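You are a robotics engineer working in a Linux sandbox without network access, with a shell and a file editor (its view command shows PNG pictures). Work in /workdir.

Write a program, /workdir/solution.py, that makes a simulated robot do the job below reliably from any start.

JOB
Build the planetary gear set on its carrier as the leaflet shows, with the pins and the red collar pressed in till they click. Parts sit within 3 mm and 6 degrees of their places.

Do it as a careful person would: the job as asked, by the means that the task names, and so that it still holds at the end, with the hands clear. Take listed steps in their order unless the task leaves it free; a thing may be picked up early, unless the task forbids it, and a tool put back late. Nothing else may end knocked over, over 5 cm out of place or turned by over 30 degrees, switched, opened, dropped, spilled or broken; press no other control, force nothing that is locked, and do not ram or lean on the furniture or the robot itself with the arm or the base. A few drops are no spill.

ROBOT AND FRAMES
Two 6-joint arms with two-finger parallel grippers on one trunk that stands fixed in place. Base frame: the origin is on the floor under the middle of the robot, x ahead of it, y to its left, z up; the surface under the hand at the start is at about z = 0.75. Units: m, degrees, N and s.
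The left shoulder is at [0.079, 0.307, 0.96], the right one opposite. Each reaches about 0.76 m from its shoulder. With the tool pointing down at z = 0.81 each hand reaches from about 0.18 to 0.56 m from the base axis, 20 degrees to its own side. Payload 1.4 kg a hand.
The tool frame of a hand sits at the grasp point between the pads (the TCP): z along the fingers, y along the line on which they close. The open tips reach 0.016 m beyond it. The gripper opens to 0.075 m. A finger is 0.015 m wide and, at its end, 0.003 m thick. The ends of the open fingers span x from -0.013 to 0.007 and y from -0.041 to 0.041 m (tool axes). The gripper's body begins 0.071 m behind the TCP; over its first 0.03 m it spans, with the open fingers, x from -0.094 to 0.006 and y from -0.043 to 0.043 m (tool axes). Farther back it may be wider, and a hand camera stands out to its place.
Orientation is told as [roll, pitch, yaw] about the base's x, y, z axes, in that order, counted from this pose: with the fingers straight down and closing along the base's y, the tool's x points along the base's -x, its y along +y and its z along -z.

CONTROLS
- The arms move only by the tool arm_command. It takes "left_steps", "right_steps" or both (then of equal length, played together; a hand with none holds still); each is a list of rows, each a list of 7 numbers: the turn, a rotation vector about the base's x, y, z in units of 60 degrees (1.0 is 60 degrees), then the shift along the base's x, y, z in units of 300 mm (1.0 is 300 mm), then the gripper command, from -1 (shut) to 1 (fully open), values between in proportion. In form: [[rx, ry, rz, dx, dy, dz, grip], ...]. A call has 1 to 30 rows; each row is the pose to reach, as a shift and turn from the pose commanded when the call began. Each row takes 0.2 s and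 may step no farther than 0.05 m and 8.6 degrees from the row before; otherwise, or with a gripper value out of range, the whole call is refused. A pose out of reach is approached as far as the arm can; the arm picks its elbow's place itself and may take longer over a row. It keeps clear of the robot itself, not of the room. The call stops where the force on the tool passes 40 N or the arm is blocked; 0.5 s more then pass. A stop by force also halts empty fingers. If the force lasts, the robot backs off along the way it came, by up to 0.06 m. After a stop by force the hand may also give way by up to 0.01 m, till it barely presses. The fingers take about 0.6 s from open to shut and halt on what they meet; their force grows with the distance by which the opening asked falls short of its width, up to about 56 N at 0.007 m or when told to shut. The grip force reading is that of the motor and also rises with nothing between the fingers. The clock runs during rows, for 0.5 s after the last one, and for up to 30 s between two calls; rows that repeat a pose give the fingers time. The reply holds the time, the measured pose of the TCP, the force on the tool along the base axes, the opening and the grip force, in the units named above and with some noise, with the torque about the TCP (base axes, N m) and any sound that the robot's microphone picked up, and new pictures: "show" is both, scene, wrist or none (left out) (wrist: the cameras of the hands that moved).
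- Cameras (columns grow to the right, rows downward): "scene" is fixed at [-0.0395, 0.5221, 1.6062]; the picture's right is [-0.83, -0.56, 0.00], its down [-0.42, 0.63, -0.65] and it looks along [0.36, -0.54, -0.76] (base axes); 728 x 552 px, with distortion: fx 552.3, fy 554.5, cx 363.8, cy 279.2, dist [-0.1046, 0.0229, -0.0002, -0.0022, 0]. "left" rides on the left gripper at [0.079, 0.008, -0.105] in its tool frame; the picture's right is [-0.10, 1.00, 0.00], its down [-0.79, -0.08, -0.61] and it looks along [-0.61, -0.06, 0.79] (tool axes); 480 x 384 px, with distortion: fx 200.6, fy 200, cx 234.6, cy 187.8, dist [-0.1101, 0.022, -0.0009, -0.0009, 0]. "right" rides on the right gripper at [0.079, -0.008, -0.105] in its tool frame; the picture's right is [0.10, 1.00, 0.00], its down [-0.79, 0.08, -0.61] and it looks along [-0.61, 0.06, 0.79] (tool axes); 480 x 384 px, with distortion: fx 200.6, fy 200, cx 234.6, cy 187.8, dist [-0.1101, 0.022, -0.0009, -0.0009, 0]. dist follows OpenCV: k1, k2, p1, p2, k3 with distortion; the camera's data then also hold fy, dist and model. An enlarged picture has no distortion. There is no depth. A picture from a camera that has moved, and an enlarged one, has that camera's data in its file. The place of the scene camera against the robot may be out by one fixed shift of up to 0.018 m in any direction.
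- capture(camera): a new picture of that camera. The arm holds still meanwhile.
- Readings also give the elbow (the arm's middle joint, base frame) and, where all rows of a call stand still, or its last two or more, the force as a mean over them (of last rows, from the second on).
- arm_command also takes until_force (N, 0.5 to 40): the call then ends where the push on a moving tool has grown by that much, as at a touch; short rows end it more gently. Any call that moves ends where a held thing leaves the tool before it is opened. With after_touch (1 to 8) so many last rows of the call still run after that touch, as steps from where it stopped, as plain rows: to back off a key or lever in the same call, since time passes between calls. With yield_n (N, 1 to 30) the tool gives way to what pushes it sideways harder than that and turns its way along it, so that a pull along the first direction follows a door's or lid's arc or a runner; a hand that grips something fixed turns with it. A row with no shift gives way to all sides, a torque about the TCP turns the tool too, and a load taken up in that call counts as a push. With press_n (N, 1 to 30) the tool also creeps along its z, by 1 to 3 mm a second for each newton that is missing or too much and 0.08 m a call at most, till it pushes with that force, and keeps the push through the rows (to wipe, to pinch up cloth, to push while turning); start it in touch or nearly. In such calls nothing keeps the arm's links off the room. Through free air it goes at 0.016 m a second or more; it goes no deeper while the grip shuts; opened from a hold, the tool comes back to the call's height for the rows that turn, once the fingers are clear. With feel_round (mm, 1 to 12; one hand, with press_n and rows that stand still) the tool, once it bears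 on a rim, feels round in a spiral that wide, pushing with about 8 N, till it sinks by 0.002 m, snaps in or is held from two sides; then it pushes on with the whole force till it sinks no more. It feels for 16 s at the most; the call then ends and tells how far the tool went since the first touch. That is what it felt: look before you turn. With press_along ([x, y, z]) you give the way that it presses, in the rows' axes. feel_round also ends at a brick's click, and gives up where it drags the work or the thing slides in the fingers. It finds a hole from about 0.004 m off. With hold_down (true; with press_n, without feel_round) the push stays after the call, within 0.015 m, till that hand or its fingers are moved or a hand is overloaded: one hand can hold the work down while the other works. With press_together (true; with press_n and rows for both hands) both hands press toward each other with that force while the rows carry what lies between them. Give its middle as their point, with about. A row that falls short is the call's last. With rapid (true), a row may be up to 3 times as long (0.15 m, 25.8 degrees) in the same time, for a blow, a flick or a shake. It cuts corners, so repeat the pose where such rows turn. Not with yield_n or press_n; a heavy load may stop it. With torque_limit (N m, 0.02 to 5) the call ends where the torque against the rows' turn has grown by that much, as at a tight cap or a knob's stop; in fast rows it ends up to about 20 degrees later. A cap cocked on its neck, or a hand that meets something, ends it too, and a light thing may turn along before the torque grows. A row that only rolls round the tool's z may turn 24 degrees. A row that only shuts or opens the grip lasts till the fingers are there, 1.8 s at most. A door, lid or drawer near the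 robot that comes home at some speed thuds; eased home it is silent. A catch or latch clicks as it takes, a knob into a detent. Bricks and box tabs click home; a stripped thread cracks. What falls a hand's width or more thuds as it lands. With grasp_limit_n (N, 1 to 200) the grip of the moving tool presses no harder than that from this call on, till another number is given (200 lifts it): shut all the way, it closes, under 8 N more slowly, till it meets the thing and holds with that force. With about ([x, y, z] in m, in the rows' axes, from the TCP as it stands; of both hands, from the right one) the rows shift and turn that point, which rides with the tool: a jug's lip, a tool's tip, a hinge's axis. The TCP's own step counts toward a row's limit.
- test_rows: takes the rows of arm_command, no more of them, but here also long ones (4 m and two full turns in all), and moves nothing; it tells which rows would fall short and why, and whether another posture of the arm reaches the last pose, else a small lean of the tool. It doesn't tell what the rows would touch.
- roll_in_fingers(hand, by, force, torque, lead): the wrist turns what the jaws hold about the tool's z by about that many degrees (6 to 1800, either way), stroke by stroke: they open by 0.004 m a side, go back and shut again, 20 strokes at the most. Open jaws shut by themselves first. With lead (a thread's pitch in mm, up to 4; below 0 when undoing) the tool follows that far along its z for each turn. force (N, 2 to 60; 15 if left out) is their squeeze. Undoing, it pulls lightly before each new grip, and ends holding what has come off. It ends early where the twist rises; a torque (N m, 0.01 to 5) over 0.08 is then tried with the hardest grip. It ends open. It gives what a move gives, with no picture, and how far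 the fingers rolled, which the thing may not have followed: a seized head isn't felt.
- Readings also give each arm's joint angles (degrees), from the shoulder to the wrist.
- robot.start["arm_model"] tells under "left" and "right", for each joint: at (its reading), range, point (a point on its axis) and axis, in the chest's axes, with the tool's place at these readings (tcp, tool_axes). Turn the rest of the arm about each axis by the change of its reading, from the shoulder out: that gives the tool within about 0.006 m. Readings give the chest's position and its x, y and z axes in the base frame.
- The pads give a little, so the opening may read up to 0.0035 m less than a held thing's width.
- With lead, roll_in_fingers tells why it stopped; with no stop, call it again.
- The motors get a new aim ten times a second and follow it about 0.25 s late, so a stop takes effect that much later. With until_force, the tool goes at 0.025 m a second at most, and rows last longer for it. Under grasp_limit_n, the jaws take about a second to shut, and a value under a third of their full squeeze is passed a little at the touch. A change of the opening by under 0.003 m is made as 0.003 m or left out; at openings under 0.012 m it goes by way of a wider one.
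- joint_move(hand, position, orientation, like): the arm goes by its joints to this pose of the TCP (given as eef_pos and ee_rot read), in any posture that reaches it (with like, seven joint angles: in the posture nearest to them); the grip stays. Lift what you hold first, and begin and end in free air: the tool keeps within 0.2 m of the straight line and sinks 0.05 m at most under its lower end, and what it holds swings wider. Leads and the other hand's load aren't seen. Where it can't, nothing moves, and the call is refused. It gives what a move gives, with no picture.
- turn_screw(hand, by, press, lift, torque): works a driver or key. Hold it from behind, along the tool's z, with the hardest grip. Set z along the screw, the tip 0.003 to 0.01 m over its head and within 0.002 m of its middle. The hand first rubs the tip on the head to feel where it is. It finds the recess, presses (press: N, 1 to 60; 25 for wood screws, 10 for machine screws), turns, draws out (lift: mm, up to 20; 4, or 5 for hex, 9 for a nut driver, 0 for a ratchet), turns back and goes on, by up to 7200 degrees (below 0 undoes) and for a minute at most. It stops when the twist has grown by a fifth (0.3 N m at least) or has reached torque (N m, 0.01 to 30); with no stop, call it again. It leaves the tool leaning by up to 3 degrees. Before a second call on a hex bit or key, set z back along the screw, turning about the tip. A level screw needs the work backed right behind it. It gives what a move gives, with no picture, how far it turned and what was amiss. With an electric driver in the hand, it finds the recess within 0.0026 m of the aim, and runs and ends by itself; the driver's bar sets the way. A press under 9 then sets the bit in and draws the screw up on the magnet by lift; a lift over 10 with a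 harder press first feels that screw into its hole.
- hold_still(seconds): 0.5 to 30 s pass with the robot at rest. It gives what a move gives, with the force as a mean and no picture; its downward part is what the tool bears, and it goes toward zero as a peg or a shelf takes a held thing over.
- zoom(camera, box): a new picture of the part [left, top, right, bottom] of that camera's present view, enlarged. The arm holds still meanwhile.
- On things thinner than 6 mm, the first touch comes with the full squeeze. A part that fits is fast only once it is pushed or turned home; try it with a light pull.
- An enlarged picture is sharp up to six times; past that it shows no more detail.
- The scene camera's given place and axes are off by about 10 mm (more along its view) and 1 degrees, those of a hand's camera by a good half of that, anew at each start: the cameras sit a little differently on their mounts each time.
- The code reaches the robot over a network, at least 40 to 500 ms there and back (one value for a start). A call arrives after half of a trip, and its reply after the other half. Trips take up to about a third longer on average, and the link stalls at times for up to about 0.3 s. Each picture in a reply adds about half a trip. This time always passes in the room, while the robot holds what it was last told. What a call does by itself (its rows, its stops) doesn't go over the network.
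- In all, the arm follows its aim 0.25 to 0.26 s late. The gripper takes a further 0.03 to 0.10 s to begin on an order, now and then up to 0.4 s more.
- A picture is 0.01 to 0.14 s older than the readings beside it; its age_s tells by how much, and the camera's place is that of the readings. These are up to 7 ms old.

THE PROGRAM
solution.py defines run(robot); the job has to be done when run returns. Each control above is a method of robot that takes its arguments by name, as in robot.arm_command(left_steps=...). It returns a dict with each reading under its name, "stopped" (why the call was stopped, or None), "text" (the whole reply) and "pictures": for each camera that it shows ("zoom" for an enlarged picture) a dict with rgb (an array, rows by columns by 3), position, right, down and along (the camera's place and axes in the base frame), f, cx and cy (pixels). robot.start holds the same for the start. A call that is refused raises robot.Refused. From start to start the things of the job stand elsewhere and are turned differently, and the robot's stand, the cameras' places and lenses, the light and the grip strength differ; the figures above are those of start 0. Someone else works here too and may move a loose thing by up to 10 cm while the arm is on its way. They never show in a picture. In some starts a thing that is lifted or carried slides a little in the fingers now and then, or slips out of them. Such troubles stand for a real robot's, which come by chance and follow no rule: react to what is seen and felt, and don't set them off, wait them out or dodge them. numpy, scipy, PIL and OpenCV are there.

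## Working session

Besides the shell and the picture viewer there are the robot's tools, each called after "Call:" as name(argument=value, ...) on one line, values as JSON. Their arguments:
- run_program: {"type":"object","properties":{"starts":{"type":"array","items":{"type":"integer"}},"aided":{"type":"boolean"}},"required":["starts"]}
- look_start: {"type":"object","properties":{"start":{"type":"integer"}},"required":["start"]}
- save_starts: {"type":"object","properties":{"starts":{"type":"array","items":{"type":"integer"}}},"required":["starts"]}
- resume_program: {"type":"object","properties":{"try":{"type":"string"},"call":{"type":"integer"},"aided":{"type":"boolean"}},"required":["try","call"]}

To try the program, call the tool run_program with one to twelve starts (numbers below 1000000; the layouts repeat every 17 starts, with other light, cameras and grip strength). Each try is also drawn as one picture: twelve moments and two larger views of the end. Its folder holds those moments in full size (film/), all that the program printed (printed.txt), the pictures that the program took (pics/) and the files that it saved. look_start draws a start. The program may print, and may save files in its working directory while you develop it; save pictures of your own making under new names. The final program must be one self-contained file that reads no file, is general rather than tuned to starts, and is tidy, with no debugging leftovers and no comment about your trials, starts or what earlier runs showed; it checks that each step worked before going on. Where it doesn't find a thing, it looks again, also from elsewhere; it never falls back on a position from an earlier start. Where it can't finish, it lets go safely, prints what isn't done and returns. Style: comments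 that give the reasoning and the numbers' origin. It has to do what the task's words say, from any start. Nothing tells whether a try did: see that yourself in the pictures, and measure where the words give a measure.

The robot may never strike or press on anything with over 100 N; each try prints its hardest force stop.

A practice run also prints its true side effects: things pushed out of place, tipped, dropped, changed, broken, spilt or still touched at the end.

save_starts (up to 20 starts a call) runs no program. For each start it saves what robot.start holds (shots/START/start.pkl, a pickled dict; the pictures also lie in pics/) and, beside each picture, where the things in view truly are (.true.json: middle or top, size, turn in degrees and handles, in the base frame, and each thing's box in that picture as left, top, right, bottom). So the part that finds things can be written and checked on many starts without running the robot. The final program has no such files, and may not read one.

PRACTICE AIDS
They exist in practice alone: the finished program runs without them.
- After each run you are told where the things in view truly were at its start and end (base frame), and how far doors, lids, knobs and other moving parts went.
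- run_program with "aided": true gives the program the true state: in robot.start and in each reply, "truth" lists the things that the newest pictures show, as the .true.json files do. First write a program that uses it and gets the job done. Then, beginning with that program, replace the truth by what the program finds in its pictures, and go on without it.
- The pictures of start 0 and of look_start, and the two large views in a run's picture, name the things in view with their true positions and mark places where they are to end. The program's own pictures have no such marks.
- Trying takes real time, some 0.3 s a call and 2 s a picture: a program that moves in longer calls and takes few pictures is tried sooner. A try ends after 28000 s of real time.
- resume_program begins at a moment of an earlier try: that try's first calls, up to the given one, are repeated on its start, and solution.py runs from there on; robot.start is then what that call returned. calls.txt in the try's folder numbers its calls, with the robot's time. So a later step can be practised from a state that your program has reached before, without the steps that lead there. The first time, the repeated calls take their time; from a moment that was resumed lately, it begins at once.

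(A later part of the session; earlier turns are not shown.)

```bash
cd /workdir && cat src/m5_bench.py src/m6_worker.py src/m7_survey.py
```

```text
# --------------------------------------------------------------------- bench

# Front, half width and top of the plate that the arms stand on, from where the robot stops short.
PLATE = np.array([168.0, 440.0, 846.0])
LOW, TRAY = 22.0, 6.0                       # height of racks and loose things; of the tray's plate
TALL, SLOPE = 290.0, 2.3                    # the leaflet's stand: its height, and rise over run


def off_plate(points):
    return (abs(points) - PLATE).max(-1)


def behind_plate(points, eye):
    """Which points on the bench the robot's plate hides from an eye above it."""
    share = (PLATE[2] - points[..., 2:]) / np.maximum(eye[..., 2:] - points[..., 2:], 1)
    crossing = points + share.clip(0, 1) * (eye - points)
    return ((np.minimum(crossing[..., 0], points[..., 0] + 25) < PLATE[0])
            & (abs(crossing[..., 1]) < PLATE[1]))


def disc(radius):
    return cv2.getStructuringElement(cv2.MORPH_ELLIPSE, (2 * radius + 1,) * 2)


def regions(view):
    """Splits a picture at its edges. Gives a picture of how blue each pixel is, and for each large
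    region its mask and how mottled it is; both in logarithms, which exposure leaves alone."""
    log = np.log(cv2.GaussianBlur(view.rgb, (0, 0), 1.3) + 20)
    slope = norm(np.dstack([cv2.Sobel(log, -1, 1, 0), cv2.Sobel(log, -1, 0, 1)])) / 8
    labels, _ = ndimage.label(ndimage.binary_opening(slope < 0.04, iterations=2))
    core = labels * (ndimage.distance_transform_edt(labels > 0) > 8)
    grey = log.mean(-1)
    band = abs(cv2.GaussianBlur(grey, (0, 0), 2) - cv2.GaussianBlur(grey, (0, 0), 4))
    large = np.flatnonzero(np.bincount(core.ravel())[1:] > 400) + 1
    return log[..., 2] - log[..., 0], [(labels == k, np.median(band[core == k])) for k in large]


class Bench:
    """The parts that are known, and a map of the heights of everything else."""
    CELL = 2.0

    def __init__(self):
        x, y = np.meshgrid(np.arange(-100, 1000, self.CELL), np.arange(-720, 780, self.CELL),
                           indexing='ij')
        self.spots = np.dstack([x, y, np.full_like(x, TABLE)])
        self.parts = []
        # Until the bench has been seen, all of it counts as crowded, and its back as tall.
        self.clutter = np.clip((x - 490) * SLOPE, 70, TALL).astype(np.float32)
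        self.bare = np.zeros(x.shape, bool)
        self.paper = np.zeros(x.shape, bool)
        self.seen = np.zeros(x.shape, bool)

    def of_kind(self, shape):
        return [part for part in self.parts if part.shape is shape]

    def cells(self, points):
        index = np.rint((points[..., :2] - self.spots[0, 0, :2]) / self.CELL).astype(int)
        return tuple(np.moveaxis(index.clip(0, np.array(self.bare.shape) - 1), -1, 0))

    def footprint(self, points):
        mask = np.zeros(self.bare.shape, np.uint8)
        corners = np.stack(self.cells(points)[::-1], -1).astype(np.int32)
        return cv2.fillConvexPoly(mask, cv2.convexHull(corners), 1) > 0

    def take_in(self, views):
        """Marks what the pictures of one camera show as bare mat and as paper. The mat is mottled
        (0.0035 and more) and paper is not (under 0.002); floor and wood are mottled too, but
        less blue by 0.2 and more."""
        split = [regions(view) for view in views]
        tint = np.percentile(np.concatenate([blue[mask] for blue, found in split
                                             for mask, mottle in found if mottle > 0.0028]), 85)
        for view, (blue, found) in zip(views, split):
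            kinds = np.ones(blue.shape, np.uint8)
            for mask, mottle in found:
                if mottle < 0.0022 and view.rgb[mask].mean() > 90:
                    kinds[mask] = 2
                elif mottle > 0.0028 and abs(np.median(blue[mask]) - tint) < 0.09:
                    kinds[mask & (abs(blue - tint) < 0.17)] = 3
            pixels = view.pixels(self.spots).astype(np.float32)
            kinds = cv2.remap(kinds, pixels, None, cv2.INTER_NEAREST)
            self.seen |= kinds > 0
            self.paper |= kinds == 2
            self.bare |= kinds == 3

    def map_clutter(self):
        """Whatever no picture shows as bare, and is no known part, stands on the bench. Sheets of
        paper lean back from their near edge."""
        taken = ~self.bare
        for part in self.parts:
            if part.shape not in (BEARING, STAR):       # these two lie on a tray, which stays
                mask = self.footprint(np.vstack(part.rims())).astype(np.uint8)
                taken &= cv2.dilate(mask, disc(5)) == 0
        taken = cv2.morphologyEx(taken.astype(np.uint8), cv2.MORPH_OPEN, disc(3)) > 0
        sheets = cv2.morphologyEx((self.paper & taken).astype(np.uint8), cv2.MORPH_CLOSE, disc(6))
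        sheets = cv2.morphologyEx(sheets, cv2.MORPH_OPEN, disc(12))
        sheets = cv2.morphologyEx(sheets, cv2.MORPH_CLOSE, np.ones((1, 75), np.uint8))  # drawings
        sheets = (cv2.dilate(sheets, disc(7)) > 0) & taken
        sheets |= ~self.seen & (self.clutter > 70)
        sheets = ndimage.binary_propagation(sheets, np.outer([0, 1, 1], [0, 1, 0]), taken)
        # The near edge is taken over a width of 120 mm, since a stand's sides are upright.
        behind = np.cumsum(ndimage.maximum_filter1d(sheets, 61), 0) * self.CELL
        self.clutter = np.where(sheets, (behind * SLOPE).clip(LOW, TALL), taken * LOW)
        self.clutter = self.clutter.astype(np.float32)
        for part in self.parts:
            if part.shape in (BEARING, STAR):
                near = norm(self.spots - part.middle) < part.shape.radius + 45
                self.clutter[near & (self.clutter == LOW)] = TRAY

    def relief(self, without=(), margin=2):
        """A function that tells how far points are above whatever lies within margin of them."""
        height = self.clutter + np.float32(TABLE)
        for part in self.parts:
            if part not in without:
                for rim in part.rims():
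                    mask = self.footprint(rim)
                    height[mask] = np.maximum(height[mask], rim[:, 2].max())
        height = cv2.dilate(height, disc(int(margin / self.CELL)))
        return lambda points: points[..., 2] - height[self.cells(points)]

    def hidden(self, view, points, without):
        hidden = view.behind_fingers(points) | behind_plate(points, view.eye)
        hidden |= ~view.inside(view.pixels(points))
        for part in self.parts:
            if part not in without and len(points) and norm(part.middle - points[0]) < 220:
                hidden |= part.hides(points, view.eye)
        return hidden

    def outline(self, view, shape, without=()):
        """A function that gives the edges of a shape which this view would show at a pose."""
        def visible(pose):
            edges = shape.seen_from(view.eye, pose)
            return edges[~self.hidden(view, apply(pose, edges[:, :3]), without)]
        return visible

    def teeth(self, view, shape, pose, without=()):
        """Gives how clearly a gear's teeth show, from 0 to 1, and its pose turned so that one of
        them points along x. Their ends are brighter than the gaps, which makes a wave."""
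        count, radius, z = shape.teeth
        angle = np.arange(count * 8) * np.pi / (4 * count)
        points = apply(pose, radius * heading(angle) + z * Z)
        grey = np.log(view.sample(view.pixels(points)).mean(-1) + 20)
        wave = grey - ndimage.uniform_filter1d(grey, 8, mode='wrap')
        wave *= ~ndimage.maximum_filter1d(self.hidden(view, points, without), 8, mode='wrap')
        phase = wave @ np.exp(1j * count * angle)
        clarity = abs(phase) / np.sqrt((wave @ wave + 0.05) * max(np.count_nonzero(wave), 32) / 2)
        return clarity, pose @ spin(2, np.angle(phase) / count)


# ------------------------------------------------------ moving over the bench

ASLANT = unit(Z + 0.62 * heading(np.arange(12) * np.pi / 6))    # sides that show heights


def grid(*axes):
    """All combinations of the values, as one flat array for each axis."""
    return [values.ravel() for values in np.meshgrid(*axes, indexing='ij')]


class Worker(Hand):
    """A hand that knows the bench and what it is holding."""

    def __init__(self, robot, side, bench):
        super().__init__(robot, side)
        self.bench = bench
        self.outward = np.sign(self.chain.base[1])

    def bearing(self, point):
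        return np.arctan2(*(point - self.chain.base)[1::-1])

    def hull(self, opening=None):
        points = hand_hull(self.gap if opening is None else opening, self.mount())
        if self.held:
            points = np.vstack([points, *Part(self.held.shape, self.in_hand).rims()])
        return points

    def raised(self, q, height):
        """Joint angles with the tool lifted to this height, as nearly as the arm can."""
        T = self.tool(q)
        q = self.joints(shift(max(0, height - T[2, 3]) * Z) @ T)
        low = self.chain.low + 2 * DEG
        low[2] = 16 * DEG
        return np.clip(q, low, self.chain.high - 2 * DEG)

    def travel(self, goal):
        """Goes to a pose by the joints, over everything in the way but no higher than need be,
        so that a part that is lost hasn't far to fall."""
        above, hull = self.bench.relief([self.held], margin=10), self.hull()
        ends = np.array([self.q, self.joints(goal)])
        lowest, best = self.tool(ends)[:, 2, 3].min(), None
        for height in lowest + np.r_[0:100:10, 100:301:25]:
            first, last = (self.raised(q, height) for q in ends)
            across = np.linspace(first, last, int(abs(last - first).max() / (2 * DEG)) + 2)
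            points = apply(self.tool(across), hull)
            room = min(above(points).min(), off_plate(points).min() - 20)
            if best is None or room > best[0] + 1:
                best = room, across
            if room >= 10:
                break
        self.lead = np.zeros(6)
        self.follow([*best[1][::3], best[1][-1], ends[1]])
        dbg.log('   travel', self.side, dbg.d6(goal, self.tool()), self.force)  #D
        # Friction alone leaves the arm up to 12 mm off its goal, or reads as several newtons.
        held_off = norm(self.force + self.load * Z) > 8 and norm(change(goal, self.tool())[:3]) > 12
        if self.stopped or held_off:
            raise Trouble('the %s hand met something on its way' % self.side)
        if abs(self.q - ends[1]).max() > 2 * DEG:
            self.aim = self.command_for(self.q)     # the robot's command was not the one meant
            self.follow([ends[1]])

    def reaches(self, goal):
        """Asks the robot whether, with the fingers as they are, it gets there clear of itself."""
        q = self.joints(goal)
        path = [*np.linspace(self.raised(self.q, 950), self.raised(q, 950), 6), q]
        return 'would meet' not in self.robot.test_rows(**self.rows(path))['text']

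    def park(self):
        goal = tool_pose([270, 430 * self.outward, 970], 30 * DEG * self.outward, 15 * DEG)
        if norm(place_of(goal) - place_of(self.tool())) > 40:
            self.travel(goal)

    def viewpoints(self, point, distance, sides=(Z,)):
        """Free poses from which the camera sees a point ahead of the fingers; first those that
        are near, and that look from one of these sides."""
        yaw, lean, side, stretch = grid(np.arange(-120, 121, 20) * DEG, np.arange(-10, 56, 8) * DEG,
                                        [-0.4, 0, 0.4], [1, 1.25, 1.6, 2])
        T = tool_pose(np.zeros(3), yaw + self.bearing(point), lean)
        # 0.45 up in the picture is midway between its upper border and the fingertips.
        ray = unit(np.c_[side, np.full_like(side, -0.45), np.ones_like(side)])
        seen = apply(self.mount(), ray * (distance * stretch)[:, None])
        T[:, :3, 3] = point - np.einsum('nij,nj->ni', T[:, :3, :3], seen)
        eye = place_of(T @ self.mount())
        usable = (self.leeway(T) > 4 * DEG) & ~behind_plate(point - 15 * X, eye - 40 * X)
        T, eye, stretch, side = T[usable], eye[usable], stretch[usable], side[usable]
        above = self.bench.relief([self.held], margin=16)
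        sight = point + np.linspace(0.25, 1, 8)[:, None] * (eye - point)[:, None]
        points = apply(T, self.hull())
        free = (above(points).min(1) > 20) & (off_plate(points).min(1) > 35)
        askew = np.arccos((unit(eye - point) @ np.transpose(sides)).max(1).clip(max=1))
        cost = (askew / (22 * DEG)) ** 2 + 5 * np.log(stretch)
        cost += abs(side) + norm(self.joints(T) - self.q) / 2 + 10 * (above(sight).min(1) < -10)
        return T[free][np.argsort(cost[free])]

    def face(self, point, distance, choice=0, sides=(Z,)):
        """Goes to where a point is seen well, if there is such a place. A higher choice looks
        from another side."""
        poses = self.viewpoints(point, distance, sides)[:60]
        if len(poses):
            self.travel(spread_out(poses, self.joints(poses), choice + 1)[-1])
        return len(poses) > 0

    def inspect(self, point, radius, distance, choice=0, sides=(Z,)):
        return self.look(point, radius) if self.face(point, distance, choice, sides) else None


def spread_out(things, places, count):
    """The first thing, and then each time the one farthest from those already chosen."""
    chosen = [0]
    while len(chosen) < count:
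        chosen.append(norm(places[:, None] - places[chosen]).min(1).argmax())
    return things[chosen]


# ------------------------------------------------------- survey and calibration

# How many of each there are, in the order in which they are told apart: the later ones have
# plain outlines that pieces of the earlier ones share.
SET = {RING: 1, STAR: 1, SUN: 1, COLLAR: 1, PINION: 4, BEARING: 1, PIN: 4}


def on_bench(place, yaw=0.0, height=0.0):
    return upright([place[0], place[1], TABLE + height], yaw)


def resting_poses(shape, place):
    """The ways in which a part lies at a place when it is left alone."""
    if shape is PIN:
        lying = shift(6 * Z) @ spin(1, np.pi / 2) @ shift(-18 * Z)
        return [on_bench(place, yaw) @ lying for yaw in np.arange(0, 180, 12) * DEG]
    if shape is STAR:
        return [on_bench(place, yaw, 9) for yaw in np.arange(0, 90, 6) * DEG]
    return [on_bench(place, 0, 9 if shape is BEARING else 0)]


def standing_poses(shape, place):
    return [on_bench(place)]


def poses_on_disc(shape, place):
    poses = resting_poses(shape, place)
    return shift((DISC - 9 * (shape in (BEARING, STAR))) * Z) @ poses


def resting_belief(shape, reach):
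    """Thin parts lie on rails, or aslant beside one; the others flat on the bench."""
    if shape in (BEARING, STAR):
        return belief_of([reach, reach, 6], 12)
    return belief_of([reach, reach, 2], [1.5, 1.5, 12])


def examine(bench, view, shape, pose, belief, without=(), prior=None):
    """Fits a shape near a pose; None unless the picture bears it out."""
    fit = refine(view, bench.outline(view, shape, without), pose, belief, prior)
    dbg.LAST = fit  #D
    fit.share = fit.agree.sum() / len(shape.seen_from(view.eye, fit.pose))
    fit.toothed = False
    if shape.teeth:
        clarity, turned = bench.teeth(view, shape, fit.pose, without)
        if clarity > 0.48:                  # gears give over 0.53, things like them under 0.42
            fit.toothed, fit.pose = True, turned
    # The ring is dark on a dark mat, so it is known mainly by its teeth.
    needed = 0.25 if shape is RING else 0.5
    return fit if fit.support > needed and fit.share > needed / 2 else None


def locate(bench, view, part, poses, reach, belief):
    """Finds a known part within reach of one of these poses, of which the first is expected."""
    found = search(view, bench.outline(view, part.shape, [part]), poses, reach, count=3)
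    fits = [examine(bench, view, part.shape, pose, belief, [part], poses[0]) for _, pose in found]
    return max(filter(None, fits), key=lambda fit: fit.share, default=None)


def discover(bench, shape, views, reach, poses_at=resting_poses, shunned=()):
    """Adds the parts of this kind that the pictures show and that are not known yet."""
    fits = []
    for view in views:
        found = search(view, lambda pose: shape.seen_from(view.eye, pose),
                       poses_at(shape, view.target), reach, level=True, count=SET[shape] + 1)
        for score, pose in found:
            if score > (0.25 if shape.teeth else 0.5 if shape is STAR else 0.68):
                fit = examine(bench, view, shape, pose, resting_belief(shape, 5), bench.parts)
                if fit and (fit.toothed if shape.teeth else fit.share > 0.6):
                    fits.append(fit)
    for fit in sorted(fits, key=lambda fit: -fit.share):
        part = Part(shape, fit.pose)
        known = any(norm((other.middle - part.middle)[:2]) < max(other.shape.radius, 10) + 2
                    for other in bench.parts if other.shape is not CARRIER)
        # What is over the carrier lies on its disc, and nothing else is that high.
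        over = any(norm((other.middle - part.middle)[:2]) < 64 for other in bench.of_kind(CARRIER))
        known |= over != (part.middle[2] > TABLE + DISC - 5)
        known |= any(norm((place - part.middle)[:2]) < 10 for place in shunned)
        drawn = bench.clutter[bench.cells(part.middle)] > 3 * LOW and not bench.bare[
            norm(bench.spots - part.middle) < shape.radius + 20].any()
        if not known and not drawn and len(bench.of_kind(shape)) < SET[shape]:
            bench.parts.append(part)


def sweep(hand, offset=0):
    """Overlapping pictures of this hand's half of the bench, as far as either arm reaches."""
    views = []
    rows = (70, 230, 390) if hand.outward > 0 else (-90, -240, -390)
    for k, y in enumerate(rows):
        for x in (260, 410, 560, 710)[::(-1) ** k]:
            view = hand.inspect(np.array([x - offset, y + offset, TABLE + 10]), 120, 300)
            if view:
                views.append(view)
    hand.park()
    return views


def find_carrier(bench, view, place, reach, yaws):
    outline = bench.outline(view, CARRIER, bench.parts)
    poses = [on_bench(place, yaw, DISC) for yaw in yaws]
    fits = [refine(view, outline, pose, belief_of(30, 6), reaches=(10, 6, 4, 3, 2, 2))
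            for score, pose in search(view, outline, poses, reach, level=True) if score > 0.2]
    return fits[0] if fits and fits[0].support > 0.6 and len(fits[0].edges) > 120 else None


def calibrate(hands, fits, carrier):
    """Sets the hands' errors and the carrier's place so that all pictures show it there, level."""
    # Likely sizes of the errors, from the task's description of arms and cameras.
    likely = np.r_[[0.7 * DEG] * 3, [3 * DEG] * 3, [10] * 3, [6] * 3, [0.5 * DEG] * 3, [0.3] * 3]
    noise = np.r_[[0.5] * 3, [0.2 * DEG] * 3]

    def misses(x):
        pose, out = on_bench(x[:2], x[2] * DEG, DISC), [x[3:]]
        for hand, scaled in zip(hands, x[3:].reshape(len(hands), -1)):
            own = [fit for fit in fits if fit.view.hand is hand]
            cameras = hand.camera(np.reshape([fit.view.q for fit in own], (-1, 6)), scaled * likely)
            out += [change(pose, camera @ fit.seen) / noise for camera, fit in zip(cameras, own)]
        return np.concatenate(out)

    start = np.concatenate([carrier.pose[:2, 3], [yaw_of(carrier.pose) / DEG]]
                           + [hand.errors / likely for hand in hands])
    result = least_squares(misses, start, loss='soft_l1', f_scale=2, max_nfev=25)
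    carrier.pose = on_bench(result.x[:2], result.x[2] * DEG, DISC)
    for hand, scaled in zip(hands, result.x[3:].reshape(len(hands), -1)):
        hand.errors = scaled * likely


def set_up(hands, bench, carrier):
    """Each hand looks at the carrier from well spread postures and is calibrated on it."""
    fits = []
    for hand in hands:
        poses = hand.viewpoints(place_of(carrier.pose), 220)
        poses = poses[:max(12, len(poses) * 2 // 3)]
        for k, pose in enumerate(spread_out(poses, hand.joints(poses), 8)):
            hand.travel(pose)
            view = hand.look(place_of(carrier.pose), 85 if k else 105)
            yaws = yaw_of(carrier.pose) + np.arange(-8, 9, 4) * DEG
            fit = find_carrier(bench, view, place_of(carrier.pose), 50, yaws)
            if fit:
                fits.append(fit)
                if k in (0, 3):
                    calibrate(hands, fits, carrier)
        calibrate(hands, fits, carrier)
        hand.park()


def survey(hands, bench, offset):
    """Finds the carrier, calibrates the hands on it and then finds the parts. Gives the carrier."""
    bench.parts.clear()
    for hand in hands:
        hand.park()
    views = [view for hand in hands for view in sweep(hand, offset)]
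    fits = [find_carrier(bench, view, view.target, 130, np.arange(-45, 45, 7.5) * DEG)
            for view in views if abs(view.target[1]) < 260]
    fits = [fit for fit in fits if fit]
    if not fits:
        raise Trouble('the carrier was not found')
    best = max(fits, key=lambda fit: fit.agree.sum()).pose
    carrier = Part(CARRIER, on_bench(place_of(best), yaw_of(best), DISC))
    bench.parts.append(carrier)
    set_up(hands, bench, carrier)
    for view in views:
        view.refresh()
    for hand in hands:
        bench.take_in([view for view in views if view.hand is hand])
    bench.map_clutter()
    for shape in SET:
        discover(bench, shape, views, 170)
    bench.map_clutter()
    return carrier
```

```bash
cd /workdir && cat src/m8_handling.py
```

```text
# ------------------------------------------------------------------ handling

CORNER = np.array([6.0, 0.0, 16.0])         # lowest point of a finger that leans forward, tool axes
PADS = np.array([0.0, 0.0, 10.0])           # about where the pads bear on a part
HOVER = 36.0                                # from this far above, the camera sees a part in full


class Grasp(namedtuple('Grasp', 'in_hand width skew')):
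    """A part's pose in the shut fingers, the width between them, and the angle by which they turn
    it as they shut."""

    def pose(self, part):
        return upright(part.middle, self.skew) @ shift(-part.middle) @ part.pose @ inv(self.in_hand)

    @property
    def opening(self):
        return np.rint(self.width + 16 + 20 * abs(self.skew))


def grasps(part):
    """All ways to take a part, as one Grasp of arrays, and a number that they share if they differ
    only by the part's symmetry."""
    shape = part.shape
    width, ahead, depth = shape.hold
    if not part.lies:
        # A pad rests on two teeth of a gear, or between two arms of the star plate.
        count = shape.teeth[0] if shape.teeth else 4 if shape is STAR else 24
        sides = [-52, 52] if shape is RING else [0]     # the ring is taken by its wall
        yaw, lean, side = grid((np.arange(count) + 0.5) * 2 * np.pi / count,
                               np.arange(0, 56, 5) * DEG, sides)
        corner = shift(side[:, None] * Y + depth * Z - ahead * X)
        frame = np.eye(4) if part.stands else inv(part.pose) @ part.flipped()
        width, skew, group = np.full_like(yaw, width), 0 * yaw, lean + side
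    else:
        # Across its near end, so that the far end can be stood on. Where there is no room for
        # that: across its middle, if need be askew, or from end to end.
        yaw, lean, skew = grid(np.arange(4) * np.pi / 2, np.arange(1, 56, 3) * DEG,
                               np.array([0, -20, 20, -40, 40]) * DEG)
        across = abs(np.cos(yaw)) > 0.5
        by_end = across & (lean > 30 * DEG)
        keep = (skew == 0) | (across & ~by_end)
        yaw, lean, skew, across, by_end = (v[keep] for v in (yaw, lean, skew, across, by_end))
        ahead = np.where(by_end, shape.height / 2 - 5, 1)
        corner = shift(-ahead[:, None] * X - (shape.radius + 1) * Z)
        frame = inv(part.pose) @ upright(part.middle, np.arctan2(*part.pose[1::-1, 2]))
        width, group = np.where(across, width, shape.height), lean + 9 * yaw
    tools = frame @ spin(2, yaw) @ corner @ spin(1, np.pi - lean) @ shift(-CORNER)
    return Grasp(inv(tools), width, skew), group


def attitudes(shape, in_hand):
    """The poses, over the origin, in which a part so held can be put on the bench. A pin may lie
    or stand; any other part is put as nearly upright as the hand can lean."""
    x, y, z = in_hand[:3, 2]
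    leans = wrap(np.arctan2(-x, -z) + np.arange(4) * np.pi / 2)
    leans = leans[abs(leans) < 60 * DEG] if shape is PIN else leans[:1].clip(-55 * DEG, 55 * DEG)
    for lean in [20 * DEG] if abs(y) > 0.7 else leans:
        pose = tool_pose(np.zeros(3), 0.0, lean) @ in_hand
        if abs(pose[2, 2]) > 0.94:
            pose = twist(np.r_[0, 0, 0, np.cross(pose[:3, 2], np.sign(pose[2, 2]) * Z)]) @ pose
        part = Part(shape, pose)
        yield shift(-np.r_[part.middle[:2], np.vstack(part.rims())[:, 2].min()]) @ pose


class Handler(Worker):
    """A hand that takes parts and puts them down."""

    def strain(self, poses, opening, reliefs, extra=0.0):
        """How awkward it is to work at each tool pose; infinite where it is out of reach."""
        leeway = np.minimum(self.leeway(poses), self.leeway(shift(HOVER * Z) @ poses))
        # At a lean of 20 degrees the camera looks on well and a push hardly bends the wrist.
        lean, cant = np.arcsin(-poses[:, 2, 0]), np.arcsin(poses[:, 2, 1])
        cost = ((lean - 20 * DEG) / (25 * DEG)) ** 2 + (cant / (10 * DEG)) ** 2 + extra
        cost += (self.joints(poses)[:, 5] / 2) ** 2 + 10 * DEG / np.maximum(leeway, 1e-3)
        cost += 20 * behind_plate(place_of(poses) - 15 * X,
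                                  place_of(poses @ self.mount()) + HOVER * Z)
        cost[leeway < 2.5 * DEG] = np.inf
        order = np.argsort(cost)
        cost[order[300:]] = np.inf
        best = order[np.isfinite(cost[order])]
        if len(best):
            hull = hand_hull(opening, self.mount())
            points = apply(poses[best], hull)
            cost[best] += 2 * (8 - off_plate(points).min(1)).clip(0)
            points[:, hull[:, 2] < -30, 2] -= 6     # only the fingers may touch the bench
            for weight, above in zip((1.0, 0.2, 0.06), reliefs):
                cost[best] += weight * (-above(points).min(1) - 2).clip(0)
        return cost

    def best_goal(self, in_hand, width, goals_for, reliefs):
        """goals_for(hand, in_hand) gives the poses open to a part so held, and what they cost."""
        goals, extra = goals_for(self, in_hand)
        if not len(goals):
            return np.inf, np.eye(4)
        cost = self.strain(goals @ inv(in_hand), width + 8, reliefs, extra)
        return cost.min(), goals[cost.argmin()]

    def plan(self, part, goals_for, reliefs):
        """The cost of the easiest grasp that also gets the part to a goal, and that grasp."""
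        ways, group = grasps(part)
        tools = ways.pose(part)
        cost = 12 * abs(ways.skew)
        for failed in part.failures:
            cost += 4 * np.exp(-norm(norm(tools[:, :3, :3] - failed[:3, :3])) / 0.6)
        for barred in part.barred:
            cost[norm(norm(tools[:, :3, :3] - barred[:3, :3])) < 0.06] = np.inf
        for opening in np.unique(ways.opening):
            same = ways.opening == opening
            cost[same] = self.strain(tools[same], opening - 2, reliefs, cost[same])
        best, done = (np.inf, None), set()
        for k in np.argsort(cost):
            if cost[k] < best[0] and group[k] not in done:
                done.add(group[k])
                grasp = Grasp(*(values[k] for values in ways))
                total = cost[k] + self.best_goal(grasp.in_hand, grasp.width, goals_for, reliefs)[0]
                if total < best[0]:
                    best = total, grasp
        return best

    def sink(self, goal, heights):
        """Comes down through these heights above a pose, making up for the miss at each. Only a
        steady descent keeps the joints' friction steady. It stops where something holds it back
        with some 4 N. Gives the height reached."""
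        for k, height in enumerate(heights):
            stage = shift(height * Z) @ goal
            self.go(stage)
            lag = self.tool()[2, 3] - stage[2, 3]
            dbg.log('   sink', height, dbg.d6(stage, self.tool()), self.force, self.gap)  #D
            if self.stopped or (lag > 2 and self.force[2] + self.load > 3) or (k and lag > 8):
                break
            self.correct(stage)
        return height + lag

    def rise(self, height):
        self.go(shift(height * Z) @ self.tool())

    def spot(self, view, part, reach, beliefs):
        """Finds a loose part within reach of its last pose, and notes where it is now. A later,
        looser belief has to explain the picture clearly better than the first."""
        turns = np.array([0, -12, -6, 6, 12] if part.lies or part.shape is STAR else [0]) * DEG
        poses = upright(part.middle, turns) @ shift(-part.middle) @ part.pose
        fits = [locate(self.bench, view, part, poses, reach, belief) for belief in beliefs]
        merits = [fit.share - 0.08 * k if fit else 0 for k, fit in enumerate(fits)]
        fit = fits[np.argmax(merits)]
        dbg.show('spot', view, fit or dbg.LAST)  #D
        dbg.log('spot', part.shape.name, np.array(merits) * 10, fit and dbg.d6(part.pose, fit.pose), part.middle, dbg.truth(part.middle))  #D
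        if not fit:
            raise Missing('the %s is not where it was' % part.shape.name, part)
        part.pose = fit.pose

    def study(self, part):
        """Takes a close look at a part: from above, or aslant to see a pin's end. If three looks
        don't tell its ends apart, it counts as it is; it is looked at again once it stands."""
        shape, sides = part.shape, [Z]
        if shape is PIN:
            sides = unit(Z + np.outer([1, -1], part.pose[:3, 2])) if part.lies else ASLANT
        view = self.inspect(part.middle, shape.size + 18, 150 + shape.size, part.doubts, sides)
        part.doubts += 1
        if not view:
            raise Trouble('the %s cannot be seen from near' % shape.name)
        self.spot(view, part, 14, [resting_belief(shape, 8), belief_of(15, 12)])
        end = socket_end(view, part.pose) if shape is PIN else 1
        if end < 0:
            part.pose = part.flipped()
        if end or part.doubts > 2:
            part.studied_by, part.doubts = self.side, 0

    def home_in(self, part):
        """Looks at a part from between the fingers, unless the robot's plate is in the way. This
        view may be flat, so it says little about the distance, and that stays as it was."""
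        if not behind_plate(part.middle - part.shape.size / 2 * X, place_of(self.camera())):
            view = self.look(part.middle, part.shape.size + 14)
            self.spot(view, part, 9, [belief_of([1.5, 1.5, 1], [1, 1, 5])])

    def measure(self, view, swings=(0,)):
        """Finds the held part in a picture, and notes how it sits in the fingers. It may have swung
        between the pads by about one of these angles (degrees)."""
        part, pads = self.held, view.tool @ shift(PADS)
        # The smaller a part, the less its apparent size tells about its distance.
        facing = upright(np.zeros(3), yaw_of(view.tool))
        belief = belief_of([part.shape.radius / 20, 1.5, 1.5], [3, 3, 8], facing)
        poses = pads @ spin(1, np.array(swings) * DEG) @ shift(-PADS) @ self.in_hand
        fits = [locate(self.bench, view, part, [pose], 8, belief) for pose in poses]
        fit = max(filter(None, fits), key=lambda fit: fit.agree.sum(), default=None)
        dbg.log('held', len(swings), fit and fit.support, fit and dbg.d6(view.tool @ self.in_hand, fit.pose), self.gap, dbg.truth(place_of(poses[0])))  #D
        if fit:
            self.in_hand = inv(view.tool) @ fit.pose
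        part.pose = view.tool @ self.in_hand
        return fit

    def pick(self, part, grasp):
        dbg.log('PICK', self.side, part.shape.name, dbg.tp(grasp.pose(part)), grasp.skew)  #D
        part.studied_by = None
        part.failures.append(grasp.pose(part))          # until it has worked
        self.travel(shift(HOVER * Z) @ grasp.pose(part))
        for heights in ([HOVER, 27, 20, 15, 12], [9, 6, 4, 2, 0]):
            self.home_in(part)
            goal = grasp.pose(part)
            height = self.sink(goal, heights)
            if height > heights[-1] + 6:
                raise Trouble('the fingers could not get down to the %s' % part.shape.name)
        if height > 1.5:
            self.sink(goal, [0, -1])
        self.grip(0)
        dbg.log('gripped', self.gap, dbg.d6(goal, self.tool()))  #D
        # The pads give, so the gap reads up to 3.5 mm less than the width.
        if not -5 < self.gap - grasp.width < 3:
            self.grip(grasp.opening)
            raise Trouble('the fingers missed the %s' % part.shape.name)
        miss = inv(self.tool()) @ goal
        miss[1, 3] = 0                                  # the pads have centred the part
        self.held, self.held_gap, self.in_hand = part, self.gap, miss @ grasp.in_hand
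        self.rise(HOVER)
        dbg.log('lifted', self.gap, self.force, self.in_hand[:3, 3])  #D

    def carry(self, goals_for, reliefs, height):
        """Brings the held part to this height above the easiest of the goals, and gives that goal.
        Where the part is then seen to have swung in the fingers, the goal is chosen anew."""
        part = self.held
        for _ in range(3):
            before = self.in_hand
            cost, goal = self.best_goal(before, self.gap, goals_for, reliefs)
            dbg.log('CARRY', cost, dbg.tp(goal @ inv(before)))  #D
            if cost == np.inf:
                raise Trouble('the %s cannot be put down as it is held' % part.shape.name)
            self.travel(shift(height * Z) @ goal @ inv(before))
            view = self.look(Part(part.shape, self.tool() @ before).middle, part.shape.size + 16)
            fit = self.measure(view) or self.measure(view, np.arange(-90, 91, 7.5))
            dbg.show('carry', view, fit or dbg.LAST)  #D
            if tilt_of(inv(before) @ self.in_hand) < 7 * DEG:
                break
        return goal

    def let_go(self, room):
        """Takes the strain off the arm, opens by this much and draws the hand up."""
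        part = self.held
        part.pose = self.tool() @ self.in_hand
        self.held, self.in_hand, self.lead = None, np.eye(4), np.zeros(6)
        self.go(self.tool())
        self.grip(self.gap + room)
        self.rise(HOVER)

    def set_down(self, goals_for, reliefs):
        part = self.held
        pose = self.carry(goals_for, reliefs, 30)
        heights = np.r_[26, 19, 13, 8, 4, 2:-11:-2]
        height = self.sink(pose @ inv(self.in_hand), heights)
        dbg.log('touched', height)  #D
        if height > 8:
            self.bench.clutter[norm(self.bench.spots - on_bench(place_of(pose))[:3, 3]) < 30] = LOW
            raise Trouble('something is in the way of the %s' % part.shape.name)
        self.let_go(24)
        part.pose, part.moves, part.failures, part.barred = pose, part.moves + 1, [], []
```

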